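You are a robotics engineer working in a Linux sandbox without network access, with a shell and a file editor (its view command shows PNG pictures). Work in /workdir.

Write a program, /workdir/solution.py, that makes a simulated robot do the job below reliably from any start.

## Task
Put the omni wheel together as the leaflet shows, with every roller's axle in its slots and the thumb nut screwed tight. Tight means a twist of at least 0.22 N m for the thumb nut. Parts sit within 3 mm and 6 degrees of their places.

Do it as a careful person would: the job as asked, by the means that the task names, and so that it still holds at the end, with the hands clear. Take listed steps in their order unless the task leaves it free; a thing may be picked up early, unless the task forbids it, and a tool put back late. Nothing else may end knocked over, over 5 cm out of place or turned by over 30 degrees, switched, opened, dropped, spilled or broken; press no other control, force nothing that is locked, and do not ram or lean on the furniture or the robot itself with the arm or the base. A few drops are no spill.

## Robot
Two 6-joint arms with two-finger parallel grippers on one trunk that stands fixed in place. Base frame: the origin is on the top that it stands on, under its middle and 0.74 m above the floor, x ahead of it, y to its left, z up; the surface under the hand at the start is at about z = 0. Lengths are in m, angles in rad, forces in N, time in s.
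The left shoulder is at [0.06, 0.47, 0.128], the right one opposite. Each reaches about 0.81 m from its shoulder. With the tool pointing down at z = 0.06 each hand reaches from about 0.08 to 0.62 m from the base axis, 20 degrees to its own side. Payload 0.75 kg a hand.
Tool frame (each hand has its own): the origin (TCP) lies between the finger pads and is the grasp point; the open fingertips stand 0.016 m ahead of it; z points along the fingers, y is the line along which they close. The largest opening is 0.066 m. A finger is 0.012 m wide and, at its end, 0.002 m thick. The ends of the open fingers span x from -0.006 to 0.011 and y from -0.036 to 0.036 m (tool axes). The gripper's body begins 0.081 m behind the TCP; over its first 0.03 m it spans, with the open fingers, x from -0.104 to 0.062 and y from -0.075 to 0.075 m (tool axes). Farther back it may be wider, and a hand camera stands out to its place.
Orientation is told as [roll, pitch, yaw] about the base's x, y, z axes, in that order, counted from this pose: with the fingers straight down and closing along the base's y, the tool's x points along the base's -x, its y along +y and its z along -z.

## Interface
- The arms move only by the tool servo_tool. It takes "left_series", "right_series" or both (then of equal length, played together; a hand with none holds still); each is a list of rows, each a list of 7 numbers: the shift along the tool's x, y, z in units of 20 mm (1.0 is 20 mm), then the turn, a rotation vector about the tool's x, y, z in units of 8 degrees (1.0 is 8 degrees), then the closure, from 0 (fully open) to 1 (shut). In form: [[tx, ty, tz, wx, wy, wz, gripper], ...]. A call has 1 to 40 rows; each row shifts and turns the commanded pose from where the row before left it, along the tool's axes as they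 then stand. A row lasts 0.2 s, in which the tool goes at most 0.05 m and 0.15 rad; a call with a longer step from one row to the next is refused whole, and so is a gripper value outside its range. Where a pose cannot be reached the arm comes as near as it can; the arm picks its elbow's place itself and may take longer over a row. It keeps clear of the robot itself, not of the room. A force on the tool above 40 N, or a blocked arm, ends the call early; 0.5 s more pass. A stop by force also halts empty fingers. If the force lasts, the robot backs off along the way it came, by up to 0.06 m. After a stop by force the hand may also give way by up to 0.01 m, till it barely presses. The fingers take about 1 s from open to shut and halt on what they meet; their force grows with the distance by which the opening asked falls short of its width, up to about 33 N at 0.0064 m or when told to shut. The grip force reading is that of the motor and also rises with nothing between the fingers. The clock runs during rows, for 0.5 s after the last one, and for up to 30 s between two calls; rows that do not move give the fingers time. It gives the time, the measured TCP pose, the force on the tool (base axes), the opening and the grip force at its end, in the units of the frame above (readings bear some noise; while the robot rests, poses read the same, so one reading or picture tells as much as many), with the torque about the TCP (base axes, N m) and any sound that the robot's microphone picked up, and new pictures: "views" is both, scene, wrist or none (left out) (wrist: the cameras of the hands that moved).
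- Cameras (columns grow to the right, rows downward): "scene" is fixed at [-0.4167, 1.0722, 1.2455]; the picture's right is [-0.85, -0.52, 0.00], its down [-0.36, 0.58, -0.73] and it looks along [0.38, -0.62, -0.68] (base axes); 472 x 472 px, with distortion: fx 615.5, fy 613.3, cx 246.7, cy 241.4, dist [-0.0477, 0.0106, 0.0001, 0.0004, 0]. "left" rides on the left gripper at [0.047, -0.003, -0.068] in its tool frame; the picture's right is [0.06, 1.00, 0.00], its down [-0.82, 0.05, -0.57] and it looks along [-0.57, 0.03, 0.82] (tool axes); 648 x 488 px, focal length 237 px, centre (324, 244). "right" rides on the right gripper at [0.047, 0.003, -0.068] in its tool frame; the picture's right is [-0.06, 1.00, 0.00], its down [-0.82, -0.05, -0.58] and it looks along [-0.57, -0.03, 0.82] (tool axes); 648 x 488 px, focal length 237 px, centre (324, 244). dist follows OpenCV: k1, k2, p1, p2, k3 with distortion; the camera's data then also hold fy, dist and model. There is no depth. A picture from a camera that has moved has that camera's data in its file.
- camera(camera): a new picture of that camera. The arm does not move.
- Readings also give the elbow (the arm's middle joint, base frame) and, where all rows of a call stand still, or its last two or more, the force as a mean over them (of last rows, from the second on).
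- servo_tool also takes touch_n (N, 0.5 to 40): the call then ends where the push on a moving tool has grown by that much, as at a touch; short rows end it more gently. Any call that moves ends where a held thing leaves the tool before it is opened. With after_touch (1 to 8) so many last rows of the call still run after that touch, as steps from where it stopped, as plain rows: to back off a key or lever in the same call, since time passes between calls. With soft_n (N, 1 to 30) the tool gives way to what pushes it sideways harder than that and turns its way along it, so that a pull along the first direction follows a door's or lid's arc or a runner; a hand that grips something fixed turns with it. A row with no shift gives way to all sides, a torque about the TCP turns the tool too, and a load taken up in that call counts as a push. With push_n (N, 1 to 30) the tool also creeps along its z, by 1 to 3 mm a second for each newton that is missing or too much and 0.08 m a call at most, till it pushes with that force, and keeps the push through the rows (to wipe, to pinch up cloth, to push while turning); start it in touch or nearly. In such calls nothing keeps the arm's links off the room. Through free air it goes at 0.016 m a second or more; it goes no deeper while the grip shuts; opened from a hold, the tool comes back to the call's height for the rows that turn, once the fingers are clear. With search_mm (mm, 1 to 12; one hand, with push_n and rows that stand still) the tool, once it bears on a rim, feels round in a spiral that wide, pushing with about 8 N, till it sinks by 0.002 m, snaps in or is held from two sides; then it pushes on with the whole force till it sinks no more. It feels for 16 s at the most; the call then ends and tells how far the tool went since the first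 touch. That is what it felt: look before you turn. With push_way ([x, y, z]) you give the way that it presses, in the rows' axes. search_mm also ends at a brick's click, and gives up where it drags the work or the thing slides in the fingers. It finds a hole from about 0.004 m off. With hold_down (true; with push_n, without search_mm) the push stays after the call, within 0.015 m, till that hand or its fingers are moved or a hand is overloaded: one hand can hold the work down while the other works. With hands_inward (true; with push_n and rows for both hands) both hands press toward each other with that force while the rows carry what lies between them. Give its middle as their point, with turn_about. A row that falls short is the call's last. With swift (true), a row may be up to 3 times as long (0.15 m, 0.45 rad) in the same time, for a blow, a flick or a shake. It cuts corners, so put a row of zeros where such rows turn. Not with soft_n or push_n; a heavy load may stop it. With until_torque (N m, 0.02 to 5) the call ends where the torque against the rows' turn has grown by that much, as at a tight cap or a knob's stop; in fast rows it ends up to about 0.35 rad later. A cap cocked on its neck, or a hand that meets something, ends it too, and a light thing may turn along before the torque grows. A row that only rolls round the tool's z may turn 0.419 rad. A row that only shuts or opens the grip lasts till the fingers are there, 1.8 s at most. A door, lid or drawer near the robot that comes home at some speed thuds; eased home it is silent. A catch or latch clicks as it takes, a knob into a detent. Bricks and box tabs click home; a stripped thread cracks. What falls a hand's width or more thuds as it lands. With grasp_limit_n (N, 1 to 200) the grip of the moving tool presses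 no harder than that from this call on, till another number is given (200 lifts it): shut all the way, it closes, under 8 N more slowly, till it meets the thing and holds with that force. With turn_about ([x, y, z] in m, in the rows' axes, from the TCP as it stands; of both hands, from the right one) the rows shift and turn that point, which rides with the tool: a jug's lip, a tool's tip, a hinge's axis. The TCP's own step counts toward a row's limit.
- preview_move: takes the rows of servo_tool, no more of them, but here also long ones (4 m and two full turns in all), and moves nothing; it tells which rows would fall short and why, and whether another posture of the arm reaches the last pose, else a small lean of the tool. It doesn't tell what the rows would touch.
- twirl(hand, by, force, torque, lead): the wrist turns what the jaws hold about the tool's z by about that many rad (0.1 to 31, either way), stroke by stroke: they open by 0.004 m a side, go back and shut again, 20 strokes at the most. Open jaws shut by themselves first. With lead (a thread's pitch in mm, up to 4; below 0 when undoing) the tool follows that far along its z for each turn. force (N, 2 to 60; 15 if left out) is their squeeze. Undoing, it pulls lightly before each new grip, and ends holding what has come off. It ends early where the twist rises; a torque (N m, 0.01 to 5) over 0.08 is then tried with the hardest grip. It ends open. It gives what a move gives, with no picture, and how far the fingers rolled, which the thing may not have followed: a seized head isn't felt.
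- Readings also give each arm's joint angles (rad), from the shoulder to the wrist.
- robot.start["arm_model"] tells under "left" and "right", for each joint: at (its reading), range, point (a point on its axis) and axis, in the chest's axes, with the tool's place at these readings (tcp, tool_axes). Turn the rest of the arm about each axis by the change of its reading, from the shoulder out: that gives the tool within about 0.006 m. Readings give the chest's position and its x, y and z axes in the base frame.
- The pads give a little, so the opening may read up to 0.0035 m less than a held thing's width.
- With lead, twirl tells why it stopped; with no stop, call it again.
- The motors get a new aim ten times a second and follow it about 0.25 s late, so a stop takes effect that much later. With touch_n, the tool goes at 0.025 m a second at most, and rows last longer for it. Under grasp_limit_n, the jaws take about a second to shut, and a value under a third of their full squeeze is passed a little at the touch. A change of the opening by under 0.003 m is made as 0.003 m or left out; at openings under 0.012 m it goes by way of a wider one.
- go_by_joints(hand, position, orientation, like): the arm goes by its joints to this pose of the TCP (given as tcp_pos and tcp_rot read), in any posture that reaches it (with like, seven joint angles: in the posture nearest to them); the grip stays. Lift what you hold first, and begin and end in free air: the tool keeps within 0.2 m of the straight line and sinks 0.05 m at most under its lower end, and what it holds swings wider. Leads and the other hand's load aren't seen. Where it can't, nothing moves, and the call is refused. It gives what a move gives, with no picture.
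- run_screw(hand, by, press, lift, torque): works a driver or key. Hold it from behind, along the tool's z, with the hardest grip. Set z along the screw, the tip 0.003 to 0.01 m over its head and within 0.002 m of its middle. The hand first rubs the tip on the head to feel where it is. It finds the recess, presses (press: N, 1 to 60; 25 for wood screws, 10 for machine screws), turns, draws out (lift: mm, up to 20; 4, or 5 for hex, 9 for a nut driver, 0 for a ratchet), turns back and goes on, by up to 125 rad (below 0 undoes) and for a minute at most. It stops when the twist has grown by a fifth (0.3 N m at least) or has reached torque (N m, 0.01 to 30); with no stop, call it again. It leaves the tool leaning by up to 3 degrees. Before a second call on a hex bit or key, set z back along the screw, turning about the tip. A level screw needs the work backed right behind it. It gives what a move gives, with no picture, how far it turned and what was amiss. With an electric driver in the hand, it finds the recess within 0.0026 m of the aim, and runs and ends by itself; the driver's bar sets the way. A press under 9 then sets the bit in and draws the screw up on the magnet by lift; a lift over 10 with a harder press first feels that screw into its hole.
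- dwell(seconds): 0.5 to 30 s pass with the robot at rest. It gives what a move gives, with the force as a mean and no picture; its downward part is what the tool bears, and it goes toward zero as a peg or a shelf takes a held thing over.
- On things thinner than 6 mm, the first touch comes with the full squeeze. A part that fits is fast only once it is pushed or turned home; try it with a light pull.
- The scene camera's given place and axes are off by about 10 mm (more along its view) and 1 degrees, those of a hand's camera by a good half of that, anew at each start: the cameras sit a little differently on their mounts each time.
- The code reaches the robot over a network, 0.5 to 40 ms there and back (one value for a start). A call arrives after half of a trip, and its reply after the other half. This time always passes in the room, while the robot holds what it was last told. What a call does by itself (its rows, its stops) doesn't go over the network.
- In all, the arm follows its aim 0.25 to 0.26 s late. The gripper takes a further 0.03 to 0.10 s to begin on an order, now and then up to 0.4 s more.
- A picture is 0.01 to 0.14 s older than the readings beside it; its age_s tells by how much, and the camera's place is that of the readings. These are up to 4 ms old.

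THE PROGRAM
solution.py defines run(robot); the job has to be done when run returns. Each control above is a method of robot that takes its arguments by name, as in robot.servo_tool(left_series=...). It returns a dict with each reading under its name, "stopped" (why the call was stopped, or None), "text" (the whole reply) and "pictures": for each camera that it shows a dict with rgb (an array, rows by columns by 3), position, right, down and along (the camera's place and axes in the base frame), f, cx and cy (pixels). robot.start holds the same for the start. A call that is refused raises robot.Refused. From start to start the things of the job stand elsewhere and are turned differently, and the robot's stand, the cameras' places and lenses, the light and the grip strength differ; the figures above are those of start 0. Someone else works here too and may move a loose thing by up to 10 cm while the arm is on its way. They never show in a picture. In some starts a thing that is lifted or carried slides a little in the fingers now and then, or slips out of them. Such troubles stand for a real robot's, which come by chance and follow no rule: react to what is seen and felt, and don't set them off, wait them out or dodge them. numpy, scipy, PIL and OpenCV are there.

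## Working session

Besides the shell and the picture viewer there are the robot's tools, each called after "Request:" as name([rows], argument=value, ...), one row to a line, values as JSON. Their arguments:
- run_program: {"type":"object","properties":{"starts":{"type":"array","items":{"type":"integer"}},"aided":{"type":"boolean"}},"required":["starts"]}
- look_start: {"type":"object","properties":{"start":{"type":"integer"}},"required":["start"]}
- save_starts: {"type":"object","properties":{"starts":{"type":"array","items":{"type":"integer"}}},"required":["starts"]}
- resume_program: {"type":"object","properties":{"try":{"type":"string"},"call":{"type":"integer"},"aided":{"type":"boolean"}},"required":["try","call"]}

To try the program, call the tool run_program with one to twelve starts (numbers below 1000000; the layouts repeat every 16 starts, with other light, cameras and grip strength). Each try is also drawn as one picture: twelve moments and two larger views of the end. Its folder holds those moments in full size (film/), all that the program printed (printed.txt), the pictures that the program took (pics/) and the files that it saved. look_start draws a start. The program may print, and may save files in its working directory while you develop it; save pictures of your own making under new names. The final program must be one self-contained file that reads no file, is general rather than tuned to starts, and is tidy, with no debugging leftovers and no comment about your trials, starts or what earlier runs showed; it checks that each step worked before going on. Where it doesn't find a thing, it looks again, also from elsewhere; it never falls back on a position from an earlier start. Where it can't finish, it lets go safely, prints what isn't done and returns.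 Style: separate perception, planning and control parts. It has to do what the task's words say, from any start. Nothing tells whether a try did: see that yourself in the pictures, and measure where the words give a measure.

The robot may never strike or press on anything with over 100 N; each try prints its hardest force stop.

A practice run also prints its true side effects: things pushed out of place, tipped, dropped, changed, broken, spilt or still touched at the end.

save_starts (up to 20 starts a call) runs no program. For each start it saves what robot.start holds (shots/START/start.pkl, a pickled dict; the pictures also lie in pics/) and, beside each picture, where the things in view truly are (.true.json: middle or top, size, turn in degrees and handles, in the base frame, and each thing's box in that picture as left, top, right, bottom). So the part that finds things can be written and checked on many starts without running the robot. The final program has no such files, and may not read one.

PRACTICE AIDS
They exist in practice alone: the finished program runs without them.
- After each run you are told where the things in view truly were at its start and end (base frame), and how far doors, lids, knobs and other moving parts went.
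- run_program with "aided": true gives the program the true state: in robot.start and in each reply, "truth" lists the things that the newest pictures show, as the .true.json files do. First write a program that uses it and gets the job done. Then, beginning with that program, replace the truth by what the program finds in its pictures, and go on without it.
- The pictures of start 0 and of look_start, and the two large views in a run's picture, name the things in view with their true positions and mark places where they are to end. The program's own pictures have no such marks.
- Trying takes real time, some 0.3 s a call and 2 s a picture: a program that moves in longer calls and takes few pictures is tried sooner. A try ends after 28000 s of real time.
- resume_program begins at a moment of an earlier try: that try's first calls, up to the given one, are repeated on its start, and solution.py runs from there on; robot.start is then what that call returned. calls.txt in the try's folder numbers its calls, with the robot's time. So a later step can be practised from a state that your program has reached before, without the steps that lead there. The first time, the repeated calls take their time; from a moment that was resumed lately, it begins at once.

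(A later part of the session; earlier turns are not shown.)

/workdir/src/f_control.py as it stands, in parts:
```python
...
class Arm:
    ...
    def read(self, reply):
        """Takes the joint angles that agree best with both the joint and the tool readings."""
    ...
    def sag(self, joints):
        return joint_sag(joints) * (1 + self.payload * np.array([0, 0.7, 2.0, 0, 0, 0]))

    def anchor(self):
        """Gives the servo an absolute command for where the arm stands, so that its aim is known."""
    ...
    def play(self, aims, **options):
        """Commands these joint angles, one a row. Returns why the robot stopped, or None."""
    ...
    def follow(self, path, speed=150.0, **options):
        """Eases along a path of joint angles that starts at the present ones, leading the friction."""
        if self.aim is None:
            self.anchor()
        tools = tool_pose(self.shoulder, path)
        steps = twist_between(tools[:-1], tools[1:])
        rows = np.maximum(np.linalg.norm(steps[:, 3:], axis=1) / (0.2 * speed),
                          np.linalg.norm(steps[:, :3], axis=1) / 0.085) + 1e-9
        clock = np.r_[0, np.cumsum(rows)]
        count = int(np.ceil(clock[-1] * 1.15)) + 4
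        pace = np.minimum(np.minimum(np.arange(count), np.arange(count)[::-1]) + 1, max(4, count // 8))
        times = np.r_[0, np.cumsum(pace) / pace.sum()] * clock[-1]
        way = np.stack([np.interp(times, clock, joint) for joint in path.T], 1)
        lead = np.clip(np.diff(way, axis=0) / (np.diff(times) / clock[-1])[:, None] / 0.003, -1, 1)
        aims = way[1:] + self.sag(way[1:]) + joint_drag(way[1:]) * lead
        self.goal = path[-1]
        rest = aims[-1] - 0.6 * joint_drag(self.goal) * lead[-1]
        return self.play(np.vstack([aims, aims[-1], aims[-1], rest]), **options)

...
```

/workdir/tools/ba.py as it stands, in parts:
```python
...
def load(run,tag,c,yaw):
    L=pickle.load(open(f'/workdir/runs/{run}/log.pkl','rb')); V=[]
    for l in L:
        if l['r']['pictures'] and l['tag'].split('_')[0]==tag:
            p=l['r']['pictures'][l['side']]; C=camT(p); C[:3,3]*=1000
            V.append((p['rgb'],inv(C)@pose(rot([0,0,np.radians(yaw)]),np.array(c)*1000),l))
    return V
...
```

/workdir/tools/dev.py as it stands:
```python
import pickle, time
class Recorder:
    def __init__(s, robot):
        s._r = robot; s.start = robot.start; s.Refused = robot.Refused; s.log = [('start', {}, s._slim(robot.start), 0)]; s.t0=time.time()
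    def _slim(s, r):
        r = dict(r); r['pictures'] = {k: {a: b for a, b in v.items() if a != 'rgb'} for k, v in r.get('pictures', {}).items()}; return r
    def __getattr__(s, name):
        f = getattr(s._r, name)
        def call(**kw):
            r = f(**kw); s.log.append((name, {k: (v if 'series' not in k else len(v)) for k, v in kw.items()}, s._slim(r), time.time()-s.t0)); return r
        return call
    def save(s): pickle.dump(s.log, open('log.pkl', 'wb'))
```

Request:
run_program(starts=[1,4,6,9,10,11,13,14], aided=true)

```text
start 1: the program crashed; ended at 4 s after 3 calls; force stops 0; side effects: none; picture: runs/008_start1/film.png
truly, at the start (base frame, m): wheel hub middle [0.32, 0.077, 0.042], turned 59.0 degrees; blue hub plate middle [0.337, 0.41, 0.021], turned 142.0 degrees; black hub plate middle [0.253, -0.268, 0.012], turned -87.0 degrees; roller middle [0.262, 0.245, 0.021], turned 3.0 degrees; roller middle [0.32, 0.248, 0.021], turned 3.0 degrees; roller middle [0.378, 0.251, 0.021], turned -177.0 degrees; roller middle [0.436, 0.254, 0.021], turned -177.0 degrees; roller middle [0.152, -0.1, 0.021], turned 2.0 degrees; roller middle [0.21, -0.098, 0.021], turned 2.0 degrees; roller middle [0.268, -0.096, 0.021], turned 2.0 degrees; roller middle [0.327, -0.094, 0.021], turned -178.0 degrees; roller middle [0.385, -0.091, 0.021], turned -178.0 degrees; thumb nut middle [0.461, -0.178, 0.007], turned -178.0 degrees; roller holder middle [0.32, 0.248, 0.011], turned -87.0 degrees; roller holder middle [0.268, -0.096, 0.011], turned -88.0 degrees; wheel leaflet middle [0.607, 0.034, 0.133], turned -91.0 degrees
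truly, at the end (base frame, m): wheel hub middle [0.32, 0.077, 0.042], turned 59.0 degrees; blue hub plate middle [0.337, 0.41, 0.021], turned 142.0 degrees; black hub plate middle [0.253, -0.268, 0.012], turned -87.0 degrees; roller middle [0.262, 0.245, 0.021], turned 3.0 degrees; roller middle [0.32, 0.248, 0.021], turned 3.0 degrees; roller middle [0.378, 0.251, 0.021], turned -177.0 degrees; roller middle [0.436, 0.254, 0.021], turned -177.0 degrees; roller middle [0.152, -0.1, 0.021], turned 2.0 degrees; roller middle [0.21, -0.098, 0.021], turned 2.0 degrees; roller middle [0.268, -0.096, 0.021], turned 2.0 degrees; roller middle [0.327, -0.094, 0.021], turned -178.0 degrees; roller middle [0.385, -0.091, 0.021], turned -178.0 degrees; thumb nut middle [0.461, -0.178, 0.007], turned -178.0 degrees; roller holder middle [0.268, -0.096, 0.011], turned -88.0 degrees; roller holder middle [0.32, 0.248, 0.011], turned -87.0 degrees; wheel leaflet middle [0.607, 0.034, 0.133], turned -91.0 degrees
None [-0.7  0.   0.8] Traceback (most recent call last):
  File "<frozen runpy>", line 203, in _run_module_as_main
  File "<frozen runpy>", line 88, in _run_code
  File "solution.py", line 472, in run
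    a.picture()
    ~~~~~~~~~^^
  File "solution.py", line 446, in picture
    self.read(self.robot.camera(camera=self.side))
    ~~~~~~~~~^^^^^^^^^^^^^^^^^^^^^^^^^^^^^^^^^^^^^
  File "solution.py", line 355, in read
    joints = np.delete(reply[side + "_joint angles"], 2) * MIRROR[side]
                       ~~~~~^^^^^^^^^^^^^^^^^^^^^^^^
KeyError: 'left_joint angles'

start 4: the program crashed; ended at 4 s after 3 calls; force stops 0; side effects: none; picture: runs/008_start4/film.png
truly, at the start (base frame, m): wheel hub middle [0.387, 0.028, 0.042], turned -165.0 degrees; blue hub plate middle [0.199, 0.014, 0.021], turned 120.0 degrees; black hub plate middle [0.096, -0.278, 0.012], turned -162.0 degrees; roller middle [0.171, 0.18, 0.021], turned -4.0 degrees; roller middle [0.229, 0.176, 0.021], turned -4.0 degrees; roller middle [0.287, 0.172, 0.021], turned -4.0 degrees; roller middle [0.345, 0.169, 0.021], turned 176.0 degrees; roller middle [0.403, 0.165, 0.021], turned 176.0 degrees; roller middle [0.212, -0.16, 0.021], turned 0.0 degrees; roller middle [0.27, -0.16, 0.021], turned 0.0 degrees; roller middle [0.328, -0.16, 0.021], turned 0.0 degrees; roller middle [0.386, -0.16, 0.021], turned 180.0 degrees; roller middle [0.444, -0.16, 0.021], turned 180.0 degrees; thumb nut middle [0.387, -0.087, 0.007], turned 177.0 degrees; roller holder middle [0.328, -0.16, 0.011], turned -90.0 degrees; roller holder middle [0.287, 0.172, 0.011], turned -94.0 degrees
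truly, at the end (base frame, m): wheel hub middle [0.387, 0.028, 0.042], turned -165.0 degrees; blue hub plate middle [0.199, 0.014, 0.021], turned 120.0 degrees; black hub plate middle [0.096, -0.278, 0.012], turned -162.0 degrees; roller middle [0.171, 0.18, 0.021], turned -4.0 degrees; roller middle [0.229, 0.176, 0.021], turned -4.0 degrees; roller middle [0.287, 0.172, 0.021], turned -4.0 degrees; roller middle [0.345, 0.169, 0.021], turned 176.0 degrees; roller middle [0.403, 0.165, 0.021], turned 176.0 degrees; roller middle [0.212, -0.16, 0.021], turned 0.0 degrees; roller middle [0.27, -0.16, 0.021], turned 0.0 degrees; roller middle [0.328, -0.16, 0.021], turned 0.0 degrees; roller middle [0.386, -0.16, 0.021], turned 180.0 degrees; roller middle [0.444, -0.16, 0.021], turned 180.0 degrees; thumb nut middle [0.387, -0.087, 0.007], turned 177.0 degrees; roller holder middle [0.328, -0.16, 0.011], turned -90.0 degrees; wheel leaflet middle [0.586, -0.023, 0.133], turned -88.0 degrees
None [-0.7 -1.1  2.3] Traceback (most recent call last):
  File "<frozen runpy>", line 203, in _run_module_as_main
  File "<frozen runpy>", line 88, in _run_code
  File "solution.py", line 472, in run
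    a.picture()
    ~~~~~~~~~^^
  File "solution.py", line 446, in picture
    self.read(self.robot.camera(camera=self.side))
    ~~~~~~~~~^^^^^^^^^^^^^^^^^^^^^^^^^^^^^^^^^^^^^
  File "solution.py", line 355, in read
    joints = np.delete(reply[side + "_joint angles"], 2) * MIRROR[side]
                       ~~~~~^^^^^^^^^^^^^^^^^^^^^^^^
KeyError: 'left_joint angles'

start 6: the program crashed; ended at 4 s after 3 calls; force stops 0; side effects: none; picture: runs/008_start6/film.png
truly, at the start (base frame, m): wheel hub middle [0.137, 0.072, 0.042], turned -88.0 degrees; blue hub plate middle [0.35, 0.397, 0.021], turned 43.0 degrees; black hub plate middle [0.021, -0.294, 0.012], turned 11.0 degrees; roller middle [0.121, 0.242, 0.021], turned -2.0 degrees; roller middle [0.179, 0.239, 0.021], turned -2.0 degrees; roller middle [0.237, 0.237, 0.021], turned -2.0 degrees; roller middle [0.296, 0.234, 0.021], turned 178.0 degrees; roller middle [0.354, 0.232, 0.021], turned 178.0 degrees; roller middle [0.101, -0.135, 0.021], turned 14.0 degrees; roller middle [0.157, -0.121, 0.021], turned 14.0 degrees; roller middle [0.213, -0.107, 0.021], turned 14.0 degrees; roller middle [0.27, -0.093, 0.021], turned -166.0 degrees; roller middle [0.327, -0.079, 0.021], turned -166.0 degrees; thumb nut middle [0.313, -0.001, 0.007], turned 174.0 degrees; wheel leaflet middle [0.489, 0.02, 0.133], turned -89.0 degrees; roller holder middle [0.214, -0.107, 0.011], turned -76.0 degrees
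truly, at the end (base frame, m): wheel hub middle [0.137, 0.072, 0.042], turned -88.0 degrees; blue hub plate middle [0.35, 0.397, 0.021], turned 43.0 degrees; black hub plate middle [0.021, -0.294, 0.012], turned 11.0 degrees; roller middle [0.121, 0.242, 0.021], turned -2.0 degrees; roller middle [0.179, 0.239, 0.021], turned -2.0 degrees; roller middle [0.237, 0.237, 0.021], turned -2.0 degrees; roller middle [0.296, 0.234, 0.021], turned 178.0 degrees; roller middle [0.354, 0.232, 0.021], turned 178.0 degrees; roller middle [0.101, -0.135, 0.021], turned 14.0 degrees; roller middle [0.157, -0.121, 0.021], turned 14.0 degrees; roller middle [0.213, -0.107, 0.021], turned 14.0 degrees; roller middle [0.27, -0.093, 0.021], turned -166.0 degrees; roller middle [0.327, -0.079, 0.021], turned -166.0 degrees; thumb nut middle [0.313, -0.001, 0.007], turned 174.0 degrees; wheel leaflet middle [0.489, 0.02, 0.133], turned -89.0 degrees; roller holder middle [0.214, -0.107, 0.011], turned -76.0 degrees
None [0.6 0.4 1.3] Traceback (most recent call last):
  File "<frozen runpy>", line 203, in _run_module_as_main
  File "<frozen runpy>", line 88, in _run_code
  File "solution.py", line 472, in run
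    a.picture()
    ~~~~~~~~~^^
  File "solution.py", line 446, in picture
    self.read(self.robot.camera(camera=self.side))
    ~~~~~~~~~^^^^^^^^^^^^^^^^^^^^^^^^^^^^^^^^^^^^^
  File "solution.py", line 355, in read
    joints = np.delete(reply[side + "_joint angles"], 2) * MIRROR[side]
                       ~~~~~^^^^^^^^^^^^^^^^^^^^^^^^
KeyError: 'left_joint angles'

start 9: the program crashed; ended at 4 s after 3 calls; force stops 0; side effects: none; picture: runs/008_start9/film.png
truly, at the start (base frame, m): wheel hub middle [0.181, 0.131, 0.042], turned 67.0 degrees; blue hub plate middle [0.331, 0.461, 0.021], turned 114.0 degrees; black hub plate middle [0.185, -0.24, 0.012], turned 32.0 degrees; roller middle [0.2, 0.27, 0.021], turned 0.0 degrees; roller middle [0.258, 0.27, 0.021], turned 0.0 degrees; roller middle [0.316, 0.271, 0.021], turned 0.0 degrees; roller middle [0.375, 0.271, 0.021], turned -180.0 degrees; roller middle [0.433, 0.272, 0.021], turned -180.0 degrees; roller middle [0.229, -0.037, 0.021], turned -11.0 degrees; roller middle [0.286, -0.048, 0.021], turned -11.0 degrees; roller middle [0.343, -0.058, 0.021], turned -11.0 degrees; roller middle [0.401, -0.069, 0.021], turned 169.0 degrees; roller middle [0.458, -0.08, 0.021], turned 169.0 degrees; thumb nut middle [0.366, 0.077, 0.007], turned 84.0 degrees; roller holder middle [0.344, -0.058, 0.011], turned -101.0 degrees; roller holder middle [0.317, 0.271, 0.011], turned -90.0 degrees
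truly, at the end (base frame, m): wheel hub middle [0.181, 0.131, 0.042], turned 67.0 degrees; blue hub plate middle [0.331, 0.461, 0.021], turned 114.0 degrees; black hub plate middle [0.185, -0.24, 0.012], turned 32.0 degrees; roller middle [0.2, 0.27, 0.021], turned 0.0 degrees; roller middle [0.258, 0.27, 0.021], turned 0.0 degrees; roller middle [0.316, 0.271, 0.021], turned 0.0 degrees; roller middle [0.375, 0.271, 0.021], turned -180.0 degrees; roller middle [0.433, 0.272, 0.021], turned -180.0 degrees; roller middle [0.229, -0.037, 0.021], turned -11.0 degrees; roller middle [0.286, -0.048, 0.021], turned -11.0 degrees; roller middle [0.343, -0.058, 0.021], turned -11.0 degrees; roller middle [0.401, -0.069, 0.021], turned 169.0 degrees; roller middle [0.458, -0.08, 0.021], turned 169.0 degrees; thumb nut middle [0.366, 0.077, 0.007], turned 84.0 degrees; roller holder middle [0.344, -0.058, 0.011], turned -101.0 degrees; roller holder middle [0.317, 0.271, 0.011], turned -90.0 degrees
None [ 0.3 -0.1  1.3] Traceback (most recent call last):
  File "<frozen runpy>", line 203, in _run_module_as_main
  File "<frozen runpy>", line 88, in _run_code
  File "solution.py", line 472, in run
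    a.picture()
    ~~~~~~~~~^^
  File "solution.py", line 446, in picture
    self.read(self.robot.camera(camera=self.side))
    ~~~~~~~~~^^^^^^^^^^^^^^^^^^^^^^^^^^^^^^^^^^^^^
  File "solution.py", line 355, in read
    joints = np.delete(reply[side + "_joint angles"], 2) * MIRROR[side]
                       ~~~~~^^^^^^^^^^^^^^^^^^^^^^^^
KeyError: 'left_joint angles'

start 10: the program crashed; ended at 4 s after 3 calls; force stops 0; side effects: none; picture: runs/008_start10/film.png
truly, at the start (base frame, m): wheel hub middle [0.368, -0.102, 0.042], turned 177.0 degrees; blue hub plate middle [0.268, 0.25, 0.021], turned -102.0 degrees; black hub plate middle [0.248, -0.425, 0.012], turned 21.0 degrees; roller middle [0.139, 0.055, 0.021], turned -4.0 degrees; roller middle [0.197, 0.051, 0.021], turned -4.0 degrees; roller middle [0.255, 0.048, 0.021], turned -4.0 degrees; roller middle [0.314, 0.044, 0.021], turned 176.0 degrees; roller middle [0.371, 0.04, 0.021], turned 176.0 degrees; roller middle [0.23, -0.27, 0.021], turned 6.0 degrees; roller middle [0.288, -0.264, 0.021], turned 6.0 degrees; roller middle [0.346, -0.257, 0.021], turned 6.0 degrees; roller middle [0.404, -0.25, 0.021], turned -174.0 degrees; roller middle [0.462, -0.244, 0.021], turned -174.0 degrees; thumb nut middle [0.223, -0.081, 0.007], turned -149.0 degrees; roller holder middle [0.255, 0.048, 0.011], turned -94.0 degrees; roller holder middle [0.346, -0.257, 0.011], turned -84.0 degrees
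truly, at the end (base frame, m): wheel hub middle [0.368, -0.102, 0.042], turned 177.0 degrees; blue hub plate middle [0.268, 0.25, 0.021], turned -102.0 degrees; black hub plate middle [0.248, -0.425, 0.012], turned 21.0 degrees; roller middle [0.139, 0.055, 0.021], turned -4.0 degrees; roller middle [0.197, 0.051, 0.021], turned -4.0 degrees; roller middle [0.255, 0.048, 0.021], turned -4.0 degrees; roller middle [0.314, 0.044, 0.021], turned 176.0 degrees; roller middle [0.371, 0.04, 0.021], turned 176.0 degrees; roller middle [0.23, -0.27, 0.021], turned 6.0 degrees; roller middle [0.288, -0.264, 0.021], turned 6.0 degrees; roller middle [0.346, -0.257, 0.021], turned 6.0 degrees; roller middle [0.404, -0.25, 0.021], turned -174.0 degrees; roller middle [0.462, -0.244, 0.021], turned -174.0 degrees; thumb nut middle [0.223, -0.081, 0.007], turned -149.0 degrees; roller holder middle [0.346, -0.257, 0.011], turned -84.0 degrees; wheel leaflet middle [0.615, -0.107, 0.133], turned -90.0 degrees
None [-0.3 -1.2  2. ] Traceback (most recent call last):
  File "<frozen runpy>", line 203, in _run_module_as_main
  File "<frozen runpy>", line 88, in _run_code
  File "solution.py", line 472, in run
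    a.picture()
    ~~~~~~~~~^^
  File "solution.py", line 446, in picture
    self.read(self.robot.camera(camera=self.side))
    ~~~~~~~~~^^^^^^^^^^^^^^^^^^^^^^^^^^^^^^^^^^^^^
  File "solution.py", line 355, in read
    joints = np.delete(reply[side + "_joint angles"], 2) * MIRROR[side]
                       ~~~~~^^^^^^^^^^^^^^^^^^^^^^^^
KeyError: 'left_joint angles'

start 11: the program crashed; ended at 4 s after 3 calls; force stops 0; side effects: none; picture: runs/008_start11/film.png
truly, at the start (base frame, m): wheel hub middle [0.16, 0.025, 0.042], turned -74.0 degrees; blue hub plate middle [0.399, 0.337, 0.021], turned 133.0 degrees; black hub plate middle [0.25, -0.303, 0.012], turned -167.0 degrees; roller middle [0.198, 0.161, 0.021], turned 1.0 degrees; roller middle [0.256, 0.162, 0.021], turned 1.0 degrees; roller middle [0.314, 0.163, 0.021], turned 1.0 degrees; roller middle [0.372, 0.163, 0.021], turned -179.0 degrees; roller middle [0.43, 0.164, 0.021], turned -179.0 degrees; roller middle [0.223, -0.125, 0.021], turned -10.0 degrees; roller middle [0.28, -0.135, 0.021], turned -10.0 degrees; roller middle [0.337, -0.145, 0.021], turned -10.0 degrees; roller middle [0.395, -0.156, 0.021], turned 170.0 degrees; roller middle [0.452, -0.166, 0.021], turned 170.0 degrees; thumb nut middle [0.125, -0.134, 0.007], turned -148.0 degrees; roller holder middle [0.314, 0.163, 0.011], turned -89.0 degrees; roller holder middle [0.337, -0.145, 0.011], turned -100.0 degrees
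truly, at the end (base frame, m): wheel hub middle [0.16, 0.025, 0.042], turned -74.0 degrees; blue hub plate middle [0.399, 0.337, 0.021], turned 133.0 degrees; black hub plate middle [0.25, -0.303, 0.012], turned -167.0 degrees; roller middle [0.198, 0.161, 0.021], turned 1.0 degrees; roller middle [0.256, 0.162, 0.021], turned 1.0 degrees; roller middle [0.314, 0.163, 0.021], turned 1.0 degrees; roller middle [0.372, 0.163, 0.021], turned -179.0 degrees; roller middle [0.43, 0.164, 0.021], turned -179.0 degrees; roller middle [0.223, -0.125, 0.021], turned -10.0 degrees; roller middle [0.28, -0.135, 0.021], turned -10.0 degrees; roller middle [0.337, -0.145, 0.021], turned -10.0 degrees; roller middle [0.395, -0.156, 0.021], turned 170.0 degrees; roller middle [0.452, -0.166, 0.021], turned 170.0 degrees; thumb nut middle [0.125, -0.134, 0.007], turned -148.0 degrees; roller holder middle [0.337, -0.145, 0.011], turned -100.0 degrees; roller holder middle [0.314, 0.163, 0.011], turned -89.0 degrees
None [ 0.7 -1.   3.8] Traceback (most recent call last):
  File "<frozen runpy>", line 203, in _run_module_as_main
  File "<frozen runpy>", line 88, in _run_code
  File "solution.py", line 472, in run
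    a.picture()
    ~~~~~~~~~^^
  File "solution.py", line 446, in picture
    self.read(self.robot.camera(camera=self.side))
    ~~~~~~~~~^^^^^^^^^^^^^^^^^^^^^^^^^^^^^^^^^^^^^
  File "solution.py", line 355, in read
    joints = np.delete(reply[side + "_joint angles"], 2) * MIRROR[side]
                       ~~~~~^^^^^^^^^^^^^^^^^^^^^^^^
KeyError: 'left_joint angles'

start 13: the program crashed; ended at 4 s after 3 calls; force stops 0; side effects: none; picture: runs/008_start13/film.png
truly, at the start (base frame, m): wheel hub middle [0.367, -0.017, 0.042], turned -91.0 degrees; blue hub plate middle [0.17, 0.268, 0.021], turned -45.0 degrees; black hub plate middle [0.208, -0.332, 0.012], turned 110.0 degrees; roller middle [0.139, 0.128, 0.021], turned -4.0 degrees; roller middle [0.197, 0.124, 0.021], turned -4.0 degrees; roller middle [0.255, 0.12, 0.021], turned -4.0 degrees; roller middle [0.314, 0.116, 0.021], turned 176.0 degrees; roller middle [0.372, 0.112, 0.021], turned 176.0 degrees; roller middle [0.213, -0.183, 0.021], turned -5.0 degrees; roller middle [0.271, -0.188, 0.021], turned -5.0 degrees; roller middle [0.329, -0.193, 0.021], turned 175.0 degrees; roller middle [0.387, -0.198, 0.021], turned 175.0 degrees; thumb nut middle [0.391, -0.334, 0.007], turned -5.0 degrees; roller holder middle [0.271, -0.188, 0.011], turned -95.0 degrees; roller holder middle [0.255, 0.12, 0.011], turned -94.0 degrees; wheel leaflet middle [0.608, 0.021, 0.133], turned -88.0 degrees
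truly, at the end (base frame, m): wheel hub middle [0.367, -0.017, 0.042], turned -91.0 degrees; blue hub plate middle [0.17, 0.268, 0.021], turned -45.0 degrees; black hub plate middle [0.208, -0.332, 0.012], turned 110.0 degrees; roller middle [0.139, 0.128, 0.021], turned -4.0 degrees; roller middle [0.197, 0.124, 0.021], turned -4.0 degrees; roller middle [0.255, 0.12, 0.021], turned -4.0 degrees; roller middle [0.314, 0.116, 0.021], turned 176.0 degrees; roller middle [0.372, 0.112, 0.021], turned 176.0 degrees; roller middle [0.213, -0.183, 0.021], turned -5.0 degrees; roller middle [0.271, -0.188, 0.021], turned -5.0 degrees; roller middle [0.329, -0.193, 0.021], turned 175.0 degrees; roller middle [0.387, -0.198, 0.021], turned 175.0 degrees; thumb nut middle [0.391, -0.334, 0.007], turned -5.0 degrees; roller holder middle [0.271, -0.188, 0.011], turned -95.0 degrees; roller holder middle [0.255, 0.12, 0.011], turned -94.0 degrees; wheel leaflet middle [0.608, 0.021, 0.133], turned -88.0 degrees
None [ 0.1 -0.9  2.9] Traceback (most recent call last):
  File "<frozen runpy>", line 203, in _run_module_as_main
  File "<frozen runpy>", line 88, in _run_code
  File "solution.py", line 472, in run
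    a.picture()
    ~~~~~~~~~^^
  File "solution.py", line 446, in picture
    self.read(self.robot.camera(camera=self.side))
    ~~~~~~~~~^^^^^^^^^^^^^^^^^^^^^^^^^^^^^^^^^^^^^
  File "solution.py", line 355, in read
    joints = np.delete(reply[side + "_joint angles"], 2) * MIRROR[side]
                       ~~~~~^^^^^^^^^^^^^^^^^^^^^^^^
KeyError: 'left_joint angles'

start 14: the program crashed; ended at 4 s after 3 calls; force stops 0; side effects: none; picture: runs/008_start14/film.png
truly, at the start (base frame, m): wheel hub middle [0.363, 0.005, 0.042], turned -58.0 degrees; blue hub plate middle [0.359, 0.327, 0.021], turned 0.0 degrees; black hub plate middle [0.222, -0.319, 0.012], turned 123.0 degrees; roller middle [0.164, 0.14, 0.021], turned 3.0 degrees; roller middle [0.222, 0.144, 0.021], turned 3.0 degrees; roller middle [0.28, 0.147, 0.021], turned 3.0 degrees; roller middle [0.339, 0.151, 0.021], turned -177.0 degrees; roller middle [0.397, 0.154, 0.021], turned -177.0 degrees; roller middle [0.202, -0.137, 0.021], turned -4.0 degrees; roller middle [0.26, -0.141, 0.021], turned -4.0 degrees; roller middle [0.318, -0.145, 0.021], turned -4.0 degrees; roller middle [0.377, -0.149, 0.021], turned 176.0 degrees; roller middle [0.435, -0.152, 0.021], turned 176.0 degrees; thumb nut middle [0.053, -0.088, 0.007], turned -124.0 degrees; roller holder middle [0.28, 0.147, 0.011], turned -87.0 degrees; roller holder middle [0.318, -0.145, 0.011], turned -94.0 degrees
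truly, at the end (base frame, m): wheel hub middle [0.363, 0.005, 0.042], turned -58.0 degrees; blue hub plate middle [0.359, 0.327, 0.021], turned 0.0 degrees; black hub plate middle [0.222, -0.319, 0.012], turned 123.0 degrees; roller middle [0.164, 0.14, 0.021], turned 3.0 degrees; roller middle [0.222, 0.144, 0.021], turned 3.0 degrees; roller middle [0.28, 0.147, 0.021], turned 3.0 degrees; roller middle [0.339, 0.151, 0.021], turned -177.0 degrees; roller middle [0.397, 0.154, 0.021], turned -177.0 degrees; roller middle [0.202, -0.137, 0.021], turned -4.0 degrees; roller middle [0.26, -0.141, 0.021], turned -4.0 degrees; roller middle [0.318, -0.145, 0.021], turned -4.0 degrees; roller middle [0.377, -0.149, 0.021], turned 176.0 degrees; roller middle [0.435, -0.152, 0.021], turned 176.0 degrees; thumb nut middle [0.053, -0.088, 0.007], turned -124.0 degrees; roller holder middle [0.318, -0.145, 0.011], turned -94.0 degrees; roller holder middle [0.28, 0.147, 0.011], turned -87.0 degrees
None [-0.  -0.4  1.7] Traceback (most recent call last):
  File "<frozen runpy>", line 203, in _run_module_as_main
  File "<frozen runpy>", line 88, in _run_code
  File "solution.py", line 472, in run
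    a.picture()
    ~~~~~~~~~^^
  File "solution.py", line 446, in picture
    self.read(self.robot.camera(camera=self.side))
    ~~~~~~~~~^^^^^^^^^^^^^^^^^^^^^^^^^^^^^^^^^^^^^
  File "solution.py", line 355, in read
    joints = np.delete(reply[side + "_joint angles"], 2) * MIRROR[side]
                       ~~~~~^^^^^^^^^^^^^^^^^^^^^^^^
KeyError: 'left_joint angles'
```

```bash
cd /workdir; python - <<'E'
s=open('src/f_control.py').read()
s=s.replace('''        self.read(self.robot.camera(camera=self.side))
        return self.reply["pictures"][self.side]
''','''        if self.aim is None:
            self.anchor()
        self.play(np.tile(self.joints + self.sag(self.joints), (2, 1)), views="wrist")
        return self.reply["pictures"][self.side]
''')
open('src/f_control.py','w').write(s)
E
cat src/a_geometry.py src/b_parts.py src/f_control.py tools/dev.py tools/probe_survey.py > solution.py; rm -rf runs/008_*
```

```text
(no output)
```

Request:
run_program(starts=[6], aided=true)

```text
start 6: the program ran to its end; ended at 114 s after 42 calls; force stops 0; side effects: none; picture: runs/009_start6/film.png
truly, at the start (base frame, m): wheel hub middle [0.137, 0.072, 0.042], turned -88.0 degrees; blue hub plate middle [0.35, 0.397, 0.021], turned 43.0 degrees; black hub plate middle [0.021, -0.294, 0.012], turned 11.0 degrees; roller middle [0.121, 0.242, 0.021], turned -2.0 degrees; roller middle [0.179, 0.239, 0.021], turned -2.0 degrees; roller middle [0.237, 0.237, 0.021], turned -2.0 degrees; roller middle [0.296, 0.234, 0.021], turned 178.0 degrees; roller middle [0.354, 0.232, 0.021], turned 178.0 degrees; roller middle [0.101, -0.135, 0.021], turned 14.0 degrees; roller middle [0.157, -0.121, 0.021], turned 14.0 degrees; roller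 middle [0.213, -0.107, 0.021], turned 14.0 degrees; roller middle [0.27, -0.093, 0.021], turned -166.0 degrees; roller middle [0.327, -0.079, 0.021], turned -166.0 degrees; thumb nut middle [0.313, -0.001, 0.007], turned 174.0 degrees; wheel leaflet middle [0.489, 0.02, 0.133], turned -89.0 degrees; roller holder middle [0.214, -0.107, 0.011], turned -76.0 degrees
truly, at the end (base frame, m): wheel hub middle [0.137, 0.072, 0.042], turned -88.0 degrees; blue hub plate middle [0.35, 0.397, 0.021], turned 43.0 degrees; black hub plate middle [0.021, -0.294, 0.012], turned 11.0 degrees; roller middle [0.121, 0.242, 0.021], turned -2.0 degrees; roller middle [0.179, 0.239, 0.021], turned -2.0 degrees; roller middle [0.237, 0.237, 0.021], turned -2.0 degrees; roller middle [0.296, 0.234, 0.021], turned 178.0 degrees; roller middle [0.354, 0.232, 0.021], turned 178.0 degrees; roller middle [0.101, -0.135, 0.021], turned 14.0 degrees; roller middle [0.157, -0.121, 0.021], turned 14.0 degrees; roller middle [0.213, -0.107, 0.021], turned 14.0 degrees; roller middle [0.27, -0.093, 0.021], turned -166.0 degrees; roller middle [0.327, -0.079, 0.021], turned -166.0 degrees; thumb nut middle [0.313, -0.001, 0.007], turned 174.0 degrees; roller holder middle [0.238, 0.237, 0.011], turned -92.0 degrees; roller holder middle [0.214, -0.107, 0.011], turned -76.0 degrees
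None [0.  0.6 1.1] None [ 0.  -0.6  1.5] None [-0.5 -0.3  0.1] 
 [-0.9 -0.2 -0.3] True 20 [ 0.19 -0.05  0.17] 
 [-0.4  0.2 -0.4] True 6 [-0.14  0.08  0.06] 
 [0.  0.4 1.2] True 6 [-0.15 -0.03 -0.18] 
 [-0.7 -0.2 -0. ] True 6 [ 0.02 -0.    0.06] None [0.2 0.8 1.7] None [-0.7  0.6  0.4] None [-0.5  1.   0.4] 
 [-0.7 -0.8  0.3] True 6 [-0.6  -0.04 -0.41] 
 [ 0.7 -0.4  0.4] True 10 [-0.04 -0.13 -0.37] 
 [ 0.1 -0.1  0.7] True 10 [-0.18  0.06  0.07] 
 [-0.  -0.6  0.2] True 1 [ 0.12 -0.69  0.06] 
real 128.1218433380127 43
```

```bash
cd /workdir; python - <<'E'
import pickle,numpy as np
L=pickle.load(open('runs/009_start6/log.pkl','rb'))
print(' '.join(f"{l[0][:2]}{'P' if l[2]['pictures'] else ''}:{l[2]['time_s']-p[2]['time_s']:.1f}/{l[3]-p[3]:.1f}" for p,l in zip(L,L[1:])))
E
```

```text
go:0.8/0.8 se:3.7/3.5 seP:0.9/1.9 se:3.1/3.3 seP:1.0/1.7 se:3.3/3.1 seP:0.9/2.4 se:3.2/2.5 se:4.9/4.0 se:4.9/4.5 se:4.9/5.3 se:4.9/5.2 se:0.8/0.8 se:2.3/2.3 se:4.9/4.0 se:0.7/1.0 se:2.3/1.3 se:5.0/2.2 se:0.9/1.3 se:2.9/4.1 se:4.9/5.5 se:0.7/1.5 go:0.8/0.8 se:3.7/3.5 seP:0.9/2.4 se:3.1/3.2 seP:0.9/2.2 se:3.4/4.2 seP:0.9/3.2 se:3.1/4.2 se:4.9/5.5 se:0.8/2.0 se:2.3/3.1 se:4.9/5.8 se:4.9/6.2 se:0.7/0.9 se:2.4/3.4 se:4.9/6.0 se:4.9/4.6 se:0.7/0.6 se:2.9/3.2 se:0.8/0.7
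```

Request:
run_program(starts=[1,4,9,10,13,14], aided=true)

```text
start 1: the program ran to its end; ended at 187 s after 57 calls; force stops 0; side effects: none; picture: runs/010_start1/film.png
truly, at the start (base frame, m): wheel hub middle [0.32, 0.077, 0.042], turned 59.0 degrees; blue hub plate middle [0.337, 0.41, 0.021], turned 142.0 degrees; black hub plate middle [0.253, -0.268, 0.012], turned -87.0 degrees; roller middle [0.262, 0.245, 0.021], turned 3.0 degrees; roller middle [0.32, 0.248, 0.021], turned 3.0 degrees; roller middle [0.378, 0.251, 0.021], turned -177.0 degrees; roller middle [0.436, 0.254, 0.021], turned -177.0 degrees; roller middle [0.152, -0.1, 0.021], turned 2.0 degrees; roller middle [0.21, -0.098, 0.021], turned 2.0 degrees; roller middle [0.268, -0.096, 0.021], turned 2.0 degrees; roller middle [0.327, -0.094, 0.021], turned -178.0 degrees; roller middle [0.385, -0.091, 0.021], turned -178.0 degrees; thumb nut middle [0.461, -0.178, 0.007], turned -178.0 degrees; roller holder middle [0.32, 0.248, 0.011], turned -87.0 degrees; roller holder middle [0.268, -0.096, 0.011], turned -88.0 degrees; wheel leaflet middle [0.607, 0.034, 0.133], turned -91.0 degrees
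truly, at the end (base frame, m): wheel hub middle [0.32, 0.077, 0.042], turned 59.0 degrees; blue hub plate middle [0.337, 0.41, 0.021], turned 142.0 degrees; black hub plate middle [0.253, -0.268, 0.012], turned -87.0 degrees; roller middle [0.204, 0.243, 0.021], turned 3.0 degrees; roller middle [0.262, 0.245, 0.021], turned 3.0 degrees; roller middle [0.32, 0.248, 0.021], turned 3.0 degrees; roller middle [0.378, 0.251, 0.021], turned -177.0 degrees; roller middle [0.436, 0.254, 0.021], turned -177.0 degrees; roller middle [0.152, -0.1, 0.021], turned 2.0 degrees; roller middle [0.21, -0.098, 0.021], turned 2.0 degrees; roller middle [0.268, -0.096, 0.021], turned 2.0 degrees; roller middle [0.327, -0.094, 0.021], turned -178.0 degrees; roller middle [0.385, -0.091, 0.021], turned -178.0 degrees; thumb nut middle [0.461, -0.178, 0.007], turned -178.0 degrees; roller holder middle [0.32, 0.248, 0.011], turned -87.0 degrees; roller holder middle [0.268, -0.096, 0.011], turned -88.0 degrees
None [-0.5  0.   0.7] None [-0.3 -0.2  1. ] None [-0.8 -0.7  0.9] 
 [-0.2 -0.4  1.5] False 16 [-0.61 -0.29  0.18] 
 [-0.8  0.1 -0.1] True 11 [-0.04  0.22  0.25] 
 [-0.6 -0.1  2. ] False 50 [-0.76  0.53  0.32] 
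 [-0.9 -0.3  1.8] True 25 [-0.02  0.12  0.37] None [0.1 1.4 1.4] None [0.1 0.7 1.7] None [-0.   1.8  0.4] 
 [0.  0.6 0.4] False 20 [ 0.44  0.37 -0.17] 
 [0.2 0.3 0.6] True 6 [-0.01  0.48 -0.04] 
 [ 1.1 -0.3  1.7] True 6 [0.68 0.22 0.3 ] 
 [-0.1  0.4  1.1] False 6 [0.13 0.92 0.33] 
real 204.10249280929565 58

start 4: the program ran to its end; ended at 216 s after 63 calls; force stops 0; side effects: none; picture: runs/010_start4/film.png
truly, at the start (base frame, m): wheel hub middle [0.387, 0.028, 0.042], turned -165.0 degrees; blue hub plate middle [0.199, 0.014, 0.021], turned 120.0 degrees; black hub plate middle [0.096, -0.278, 0.012], turned -162.0 degrees; roller middle [0.171, 0.18, 0.021], turned -4.0 degrees; roller middle [0.229, 0.176, 0.021], turned -4.0 degrees; roller middle [0.287, 0.172, 0.021], turned -4.0 degrees; roller middle [0.345, 0.169, 0.021], turned 176.0 degrees; roller middle [0.403, 0.165, 0.021], turned 176.0 degrees; roller middle [0.212, -0.16, 0.021], turned 0.0 degrees; roller middle [0.27, -0.16, 0.021], turned 0.0 degrees; roller middle [0.328, -0.16, 0.021], turned 0.0 degrees; roller middle [0.386, -0.16, 0.021], turned 180.0 degrees; roller middle [0.444, -0.16, 0.021], turned 180.0 degrees; thumb nut middle [0.387, -0.087, 0.007], turned 177.0 degrees; roller holder middle [0.328, -0.16, 0.011], turned -90.0 degrees; roller holder middle [0.287, 0.172, 0.011], turned -94.0 degrees
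truly, at the end (base frame, m): wheel hub middle [0.387, 0.028, 0.042], turned -165.0 degrees; blue hub plate middle [0.199, 0.014, 0.021], turned 120.0 degrees; black hub plate middle [0.096, -0.278, 0.012], turned -162.0 degrees; roller middle [0.171, 0.18, 0.021], turned -4.0 degrees; roller middle [0.229, 0.176, 0.021], turned -4.0 degrees; roller middle [0.287, 0.172, 0.021], turned -4.0 degrees; roller middle [0.345, 0.169, 0.021], turned 176.0 degrees; roller middle [0.403, 0.165, 0.021], turned 176.0 degrees; roller middle [0.212, -0.16, 0.021], turned 0.0 degrees; roller middle [0.27, -0.16, 0.021], turned 0.0 degrees; roller middle [0.328, -0.16, 0.021], turned 0.0 degrees; roller middle [0.386, -0.16, 0.021], turned 180.0 degrees; roller middle [0.444, -0.16, 0.021], turned 180.0 degrees; thumb nut middle [0.387, -0.087, 0.007], turned 177.0 degrees; roller holder middle [0.287, 0.172, 0.011], turned -94.0 degrees; roller holder middle [0.328, -0.16, 0.011], turned -90.0 degrees
None [-1.   0.1  0.4] None [-0.   0.4  1.2] None [-0.1 -0.  -0.8] 
 [ 0.8 -0.2  1.8] True 16 [ 0.62 -0.1   0.1 ] 
 [ 0.6 -0.8  0.1] True 30 [-0.16 -0.12  0.03] 
 [0.3 0.7 0.9] True 30 [ 0.06 -0.17  0.23] 
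 [1.  0.8 0.1] True 11 [ 0.15  0.44 -0.15] None [0.  0.3 2.2] None [ 0.1 -0.1  1.4] None [-1.5  1.7  2.3] 
 [-0.5  0.5  1.2] True 15 [-0.01  0.13  0.32] 
 [ 1.  -1.5 -0.5] True 16 [-0.19 -0.58  0.06] 
 [ 1.2 -0.3  1.3] True 30 [ 0.5   0.25 -0.44] 
 [-0.2 -0.   1.8] False 20 [-0.39 -1.32  0.19] 
real 222.9586489200592 64

start 9: the program ran to its end; ended at 212 s after 62 calls; force stops 0; side effects: none; picture: runs/010_start9/film.png
truly, at the start (base frame, m): wheel hub middle [0.181, 0.131, 0.042], turned 67.0 degrees; blue hub plate middle [0.331, 0.461, 0.021], turned 114.0 degrees; black hub plate middle [0.185, -0.24, 0.012], turned 32.0 degrees; roller middle [0.2, 0.27, 0.021], turned 0.0 degrees; roller middle [0.258, 0.27, 0.021], turned 0.0 degrees; roller middle [0.316, 0.271, 0.021], turned 0.0 degrees; roller middle [0.375, 0.271, 0.021], turned -180.0 degrees; roller middle [0.433, 0.272, 0.021], turned -180.0 degrees; roller middle [0.229, -0.037, 0.021], turned -11.0 degrees; roller middle [0.286, -0.048, 0.021], turned -11.0 degrees; roller middle [0.343, -0.058, 0.021], turned -11.0 degrees; roller middle [0.401, -0.069, 0.021], turned 169.0 degrees; roller middle [0.458, -0.08, 0.021], turned 169.0 degrees; thumb nut middle [0.366, 0.077, 0.007], turned 84.0 degrees; roller holder middle [0.344, -0.058, 0.011], turned -101.0 degrees; roller holder middle [0.317, 0.271, 0.011], turned -90.0 degrees
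truly, at the end (base frame, m): wheel hub middle [0.181, 0.131, 0.042], turned 67.0 degrees; blue hub plate middle [0.331, 0.461, 0.021], turned 114.0 degrees; black hub plate middle [0.185, -0.24, 0.012], turned 32.0 degrees; roller middle [0.2, 0.27, 0.021], turned 0.0 degrees; roller middle [0.258, 0.27, 0.021], turned 0.0 degrees; roller middle [0.316, 0.271, 0.021], turned 0.0 degrees; roller middle [0.375, 0.271, 0.021], turned -180.0 degrees; roller middle [0.433, 0.272, 0.021], turned -180.0 degrees; roller middle [0.229, -0.037, 0.021], turned -11.0 degrees; roller middle [0.286, -0.048, 0.021], turned -11.0 degrees; roller middle [0.343, -0.058, 0.021], turned -11.0 degrees; roller middle [0.401, -0.069, 0.021], turned 169.0 degrees; roller middle [0.458, -0.08, 0.021], turned 169.0 degrees; thumb nut middle [0.366, 0.077, 0.007], turned 84.0 degrees; roller holder middle [0.317, 0.271, 0.011], turned -90.0 degrees; roller holder middle [0.344, -0.058, 0.011], turned -101.0 degrees
None [ 0.3 -0.1  1.3] None [-0.4  0.   0.5] None [-0.7 -1.9  0.5] 
 [-0.1 -1.   0.1] False 35 [ 0.1   0.4  -0.38] 
 [ 0.3 -0.2  0.4] True 6 [-0.07 -0.14  0.38] 
 [ 0.2 -0.   0.8] True 16 [-0.6  -0.12 -0.29] 
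 [-0.8 -0.2  0.8] False 30 [-0.37  0.66 -0.18] None [-0.7  0.3  0.3] None [-0.6  1.   1.6] None [-0.2  0.8 -0.4] 
 [-0.7  0.4  0.6] True 16 [ 0.1  -0.17  0.17] 
 [-0.5  0.5  0.5] False 16 [-0.27  0.61 -0.04] 
 [-0.4 -0.1  1.4] True 16 [-0.22  0.08 -0.48] 
 [-1.   0.1  0.9] False 30 [-0.31  0.46  0.4 ] 
real 218.3703808784485 63

start 10: the program ran to its end; ended at 229 s after 66 calls; force stops 0; side effects: none; picture: runs/010_start10/film.png
truly, at the start (base frame, m): wheel hub middle [0.368, -0.102, 0.042], turned 177.0 degrees; blue hub plate middle [0.268, 0.25, 0.021], turned -102.0 degrees; black hub plate middle [0.248, -0.425, 0.012], turned 21.0 degrees; roller middle [0.139, 0.055, 0.021], turned -4.0 degrees; roller middle [0.197, 0.051, 0.021], turned -4.0 degrees; roller middle [0.255, 0.048, 0.021], turned -4.0 degrees; roller middle [0.314, 0.044, 0.021], turned 176.0 degrees; roller middle [0.371, 0.04, 0.021], turned 176.0 degrees; roller middle [0.23, -0.27, 0.021], turned 6.0 degrees; roller middle [0.288, -0.264, 0.021], turned 6.0 degrees; roller middle [0.346, -0.257, 0.021], turned 6.0 degrees; roller middle [0.404, -0.25, 0.021], turned -174.0 degrees; roller middle [0.462, -0.244, 0.021], turned -174.0 degrees; thumb nut middle [0.223, -0.081, 0.007], turned -149.0 degrees; roller holder middle [0.255, 0.048, 0.011], turned -94.0 degrees; roller holder middle [0.346, -0.257, 0.011], turned -84.0 degrees
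truly, at the end (base frame, m): wheel hub middle [0.368, -0.102, 0.042], turned 177.0 degrees; blue hub plate middle [0.268, 0.25, 0.021], turned -102.0 degrees; black hub plate middle [0.248, -0.425, 0.012], turned 21.0 degrees; roller middle [0.139, 0.055, 0.021], turned -4.0 degrees; roller middle [0.197, 0.051, 0.021], turned -4.0 degrees; roller middle [0.255, 0.048, 0.021], turned -4.0 degrees; roller middle [0.314, 0.044, 0.021], turned 176.0 degrees; roller middle [0.371, 0.04, 0.021], turned 176.0 degrees; roller middle [0.23, -0.27, 0.021], turned 6.0 degrees; roller middle [0.288, -0.264, 0.021], turned 6.0 degrees; roller middle [0.346, -0.257, 0.021], turned 6.0 degrees; roller middle [0.404, -0.25, 0.021], turned -174.0 degrees; thumb nut middle [0.223, -0.081, 0.007], turned -149.0 degrees; roller holder middle [0.346, -0.257, 0.011], turned -84.0 degrees; roller holder middle [0.255, 0.048, 0.011], turned -94.0 degrees
None [-0.3 -1.2  2. ] None [-0.9  0.7  0.8] None [-1.4 -0.9  0.9] 
 [-0.5 -0.   0.3] False 50 [-0.55 -0.23 -0.74] 
 [ 0.2  1.3 -0. ] False 40 [0.04 0.96 0.11] 
 [0.4 0.3 0.6] True 6 [-0.07  0.09 -0.54] 
 [-1.3  0.2  0.6] True 27 [0.07 0.4  0.12] None [-0.6  0.5  1.1] None [ 0.3 -0.5  0.7] None [-0.8  1.2  1.5] 
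 [-0.9  0.8  0.7] True 20 [-0.76  0.26  0.  ] 
 [-1.   0.4 -0.3] True 10 [ 0.12 -0.02 -0.46] 
 [ 0.6 -0.4  2.2] True 11 [-0.33 -0.21  0.33] 
 [-1.   0.1  1. ] False 16 [-0.15 -1.25  0.42] 
real 232.87172722816467 67

start 13: the program ran to its end; ended at 176 s after 55 calls; force stops 0; side effects: none; picture: runs/010_start13/film.png
truly, at the start (base frame, m): wheel hub middle [0.367, -0.017, 0.042], turned -91.0 degrees; blue hub plate middle [0.17, 0.268, 0.021], turned -45.0 degrees; black hub plate middle [0.208, -0.332, 0.012], turned 110.0 degrees; roller middle [0.139, 0.128, 0.021], turned -4.0 degrees; roller middle [0.197, 0.124, 0.021], turned -4.0 degrees; roller middle [0.255, 0.12, 0.021], turned -4.0 degrees; roller middle [0.314, 0.116, 0.021], turned 176.0 degrees; roller middle [0.372, 0.112, 0.021], turned 176.0 degrees; roller middle [0.213, -0.183, 0.021], turned -5.0 degrees; roller middle [0.271, -0.188, 0.021], turned -5.0 degrees; roller middle [0.329, -0.193, 0.021], turned 175.0 degrees; roller middle [0.387, -0.198, 0.021], turned 175.0 degrees; thumb nut middle [0.391, -0.334, 0.007], turned -5.0 degrees; roller holder middle [0.271, -0.188, 0.011], turned -95.0 degrees; roller holder middle [0.255, 0.12, 0.011], turned -94.0 degrees; wheel leaflet middle [0.608, 0.021, 0.133], turned -88.0 degrees
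truly, at the end (base frame, m): wheel hub middle [0.367, -0.017, 0.042], turned -91.0 degrees; blue hub plate middle [0.17, 0.268, 0.021], turned -45.0 degrees; black hub plate middle [0.208, -0.332, 0.012], turned 110.0 degrees; roller middle [0.139, 0.128, 0.021], turned -4.0 degrees; roller middle [0.197, 0.124, 0.021], turned -4.0 degrees; roller middle [0.255, 0.12, 0.021], turned -4.0 degrees; roller middle [0.314, 0.116, 0.021], turned 176.0 degrees; roller middle [0.372, 0.112, 0.021], turned 176.0 degrees; roller middle [0.155, -0.178, 0.021], turned -5.0 degrees; roller middle [0.213, -0.183, 0.021], turned -5.0 degrees; roller middle [0.271, -0.188, 0.021], turned -5.0 degrees; roller middle [0.329, -0.193, 0.021], turned 175.0 degrees; roller middle [0.387, -0.198, 0.021], turned 175.0 degrees; thumb nut middle [0.391, -0.334, 0.007], turned -5.0 degrees; roller holder middle [0.271, -0.188, 0.011], turned -95.0 degrees; roller holder middle [0.255, 0.12, 0.011], turned -94.0 degrees
None [ 0.1 -0.9  2.9] None [-0.3 -0.3  0.2] None [-0.4 -1.8  0.3] 
 [ 0.1 -0.4  1.6] True 20 [ 0.28 -0.13  0.12] 
 [-0.7  0.   0.2] True 20 [-0.07 -0.49  0.39] 
 [0.9 0.3 1.8] True 10 [ 0.24 -0.25  0.11] 
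 [0.  0.  1.3] True 6 [ 0.09 -0.11  0.39] None [-0.3 -0.3  1. ] None [0.1 0.4 1.1] None [0.1 1.1 0.4] 
 [-0.5  0.9 -0.1] False 25 [ 0.25  0.31 -0.25] 
 [ 0.5  0.2 -0.4] True 35 [ 0.1  -0.28 -0.55] 
 [0.5 0.1 0.8] True 6 [0.36 0.06 0.14] 
 [ 0.4 -0.9 -0. ] True 6 [ 0.01 -0.84 -0.01] 
real 181.37726664543152 56

start 14: the program ran to its end; ended at 207 s after 61 calls; force stops 0; side effects: none; picture: runs/010_start14/film.png
truly, at the start (base frame, m): wheel hub middle [0.363, 0.005, 0.042], turned -58.0 degrees; blue hub plate middle [0.359, 0.327, 0.021], turned 0.0 degrees; black hub plate middle [0.222, -0.319, 0.012], turned 123.0 degrees; roller middle [0.164, 0.14, 0.021], turned 3.0 degrees; roller middle [0.222, 0.144, 0.021], turned 3.0 degrees; roller middle [0.28, 0.147, 0.021], turned 3.0 degrees; roller middle [0.339, 0.151, 0.021], turned -177.0 degrees; roller middle [0.397, 0.154, 0.021], turned -177.0 degrees; roller middle [0.202, -0.137, 0.021], turned -4.0 degrees; roller middle [0.26, -0.141, 0.021], turned -4.0 degrees; roller middle [0.318, -0.145, 0.021], turned -4.0 degrees; roller middle [0.377, -0.149, 0.021], turned 176.0 degrees; roller middle [0.435, -0.152, 0.021], turned 176.0 degrees; thumb nut middle [0.053, -0.088, 0.007], turned -124.0 degrees; roller holder middle [0.28, 0.147, 0.011], turned -87.0 degrees; roller holder middle [0.318, -0.145, 0.011], turned -94.0 degrees
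truly, at the end (base frame, m): wheel hub middle [0.363, 0.005, 0.042], turned -58.0 degrees; blue hub plate middle [0.359, 0.327, 0.021], turned 0.0 degrees; black hub plate middle [0.222, -0.319, 0.012], turned 123.0 degrees; roller middle [0.164, 0.14, 0.021], turned 3.0 degrees; roller middle [0.222, 0.144, 0.021], turned 3.0 degrees; roller middle [0.28, 0.147, 0.021], turned 3.0 degrees; roller middle [0.339, 0.151, 0.021], turned -177.0 degrees; roller middle [0.397, 0.154, 0.021], turned -177.0 degrees; roller middle [0.202, -0.137, 0.021], turned -4.0 degrees; roller middle [0.26, -0.141, 0.021], turned -4.0 degrees; roller middle [0.318, -0.145, 0.021], turned -4.0 degrees; roller middle [0.377, -0.149, 0.021], turned 176.0 degrees; roller middle [0.435, -0.152, 0.021], turned 176.0 degrees; thumb nut middle [0.053, -0.088, 0.007], turned -124.0 degrees; roller holder middle [0.28, 0.147, 0.011], turned -87.0 degrees; roller holder middle [0.318, -0.145, 0.011], turned -94.0 degrees
None [-0.  -0.4  1.7] None [ 0.2 -0.8  1.3] None [-0.3 -0.8 -0.8] 
 [-1.3  0.   0.7] True 16 [-0.41  0.01 -0.22] 
 [ 0.1 -0.3  0.3] True 1 [ 0.11 -0.32  0.39] 
 [-1.   0.9  1.3] True 20 [0.13 0.11 0.28] 
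 [-1.   0.7  0.2] False 50 [-0.45  0.84 -0.18] None [-1.2  0.5  3.4] None [-0.  -0.6  0.4] None [-0.7  1.  -0.2] 
 [ 0.7 -0.7 -0.1] False 6 [ 0.37 -0.88 -0.05] 
 [ 1.1  0.1 -1. ] False 26 [ 0.6   0.42 -0.12] 
 [ 0.5 -0.7  0.9] False 16 [ 0.16 -0.29 -0.37] 
 [ 0.3  1.3 -0.5] True 26 [-0.02  0.69 -0.1 ] 
real 202.06310153007507 62
```

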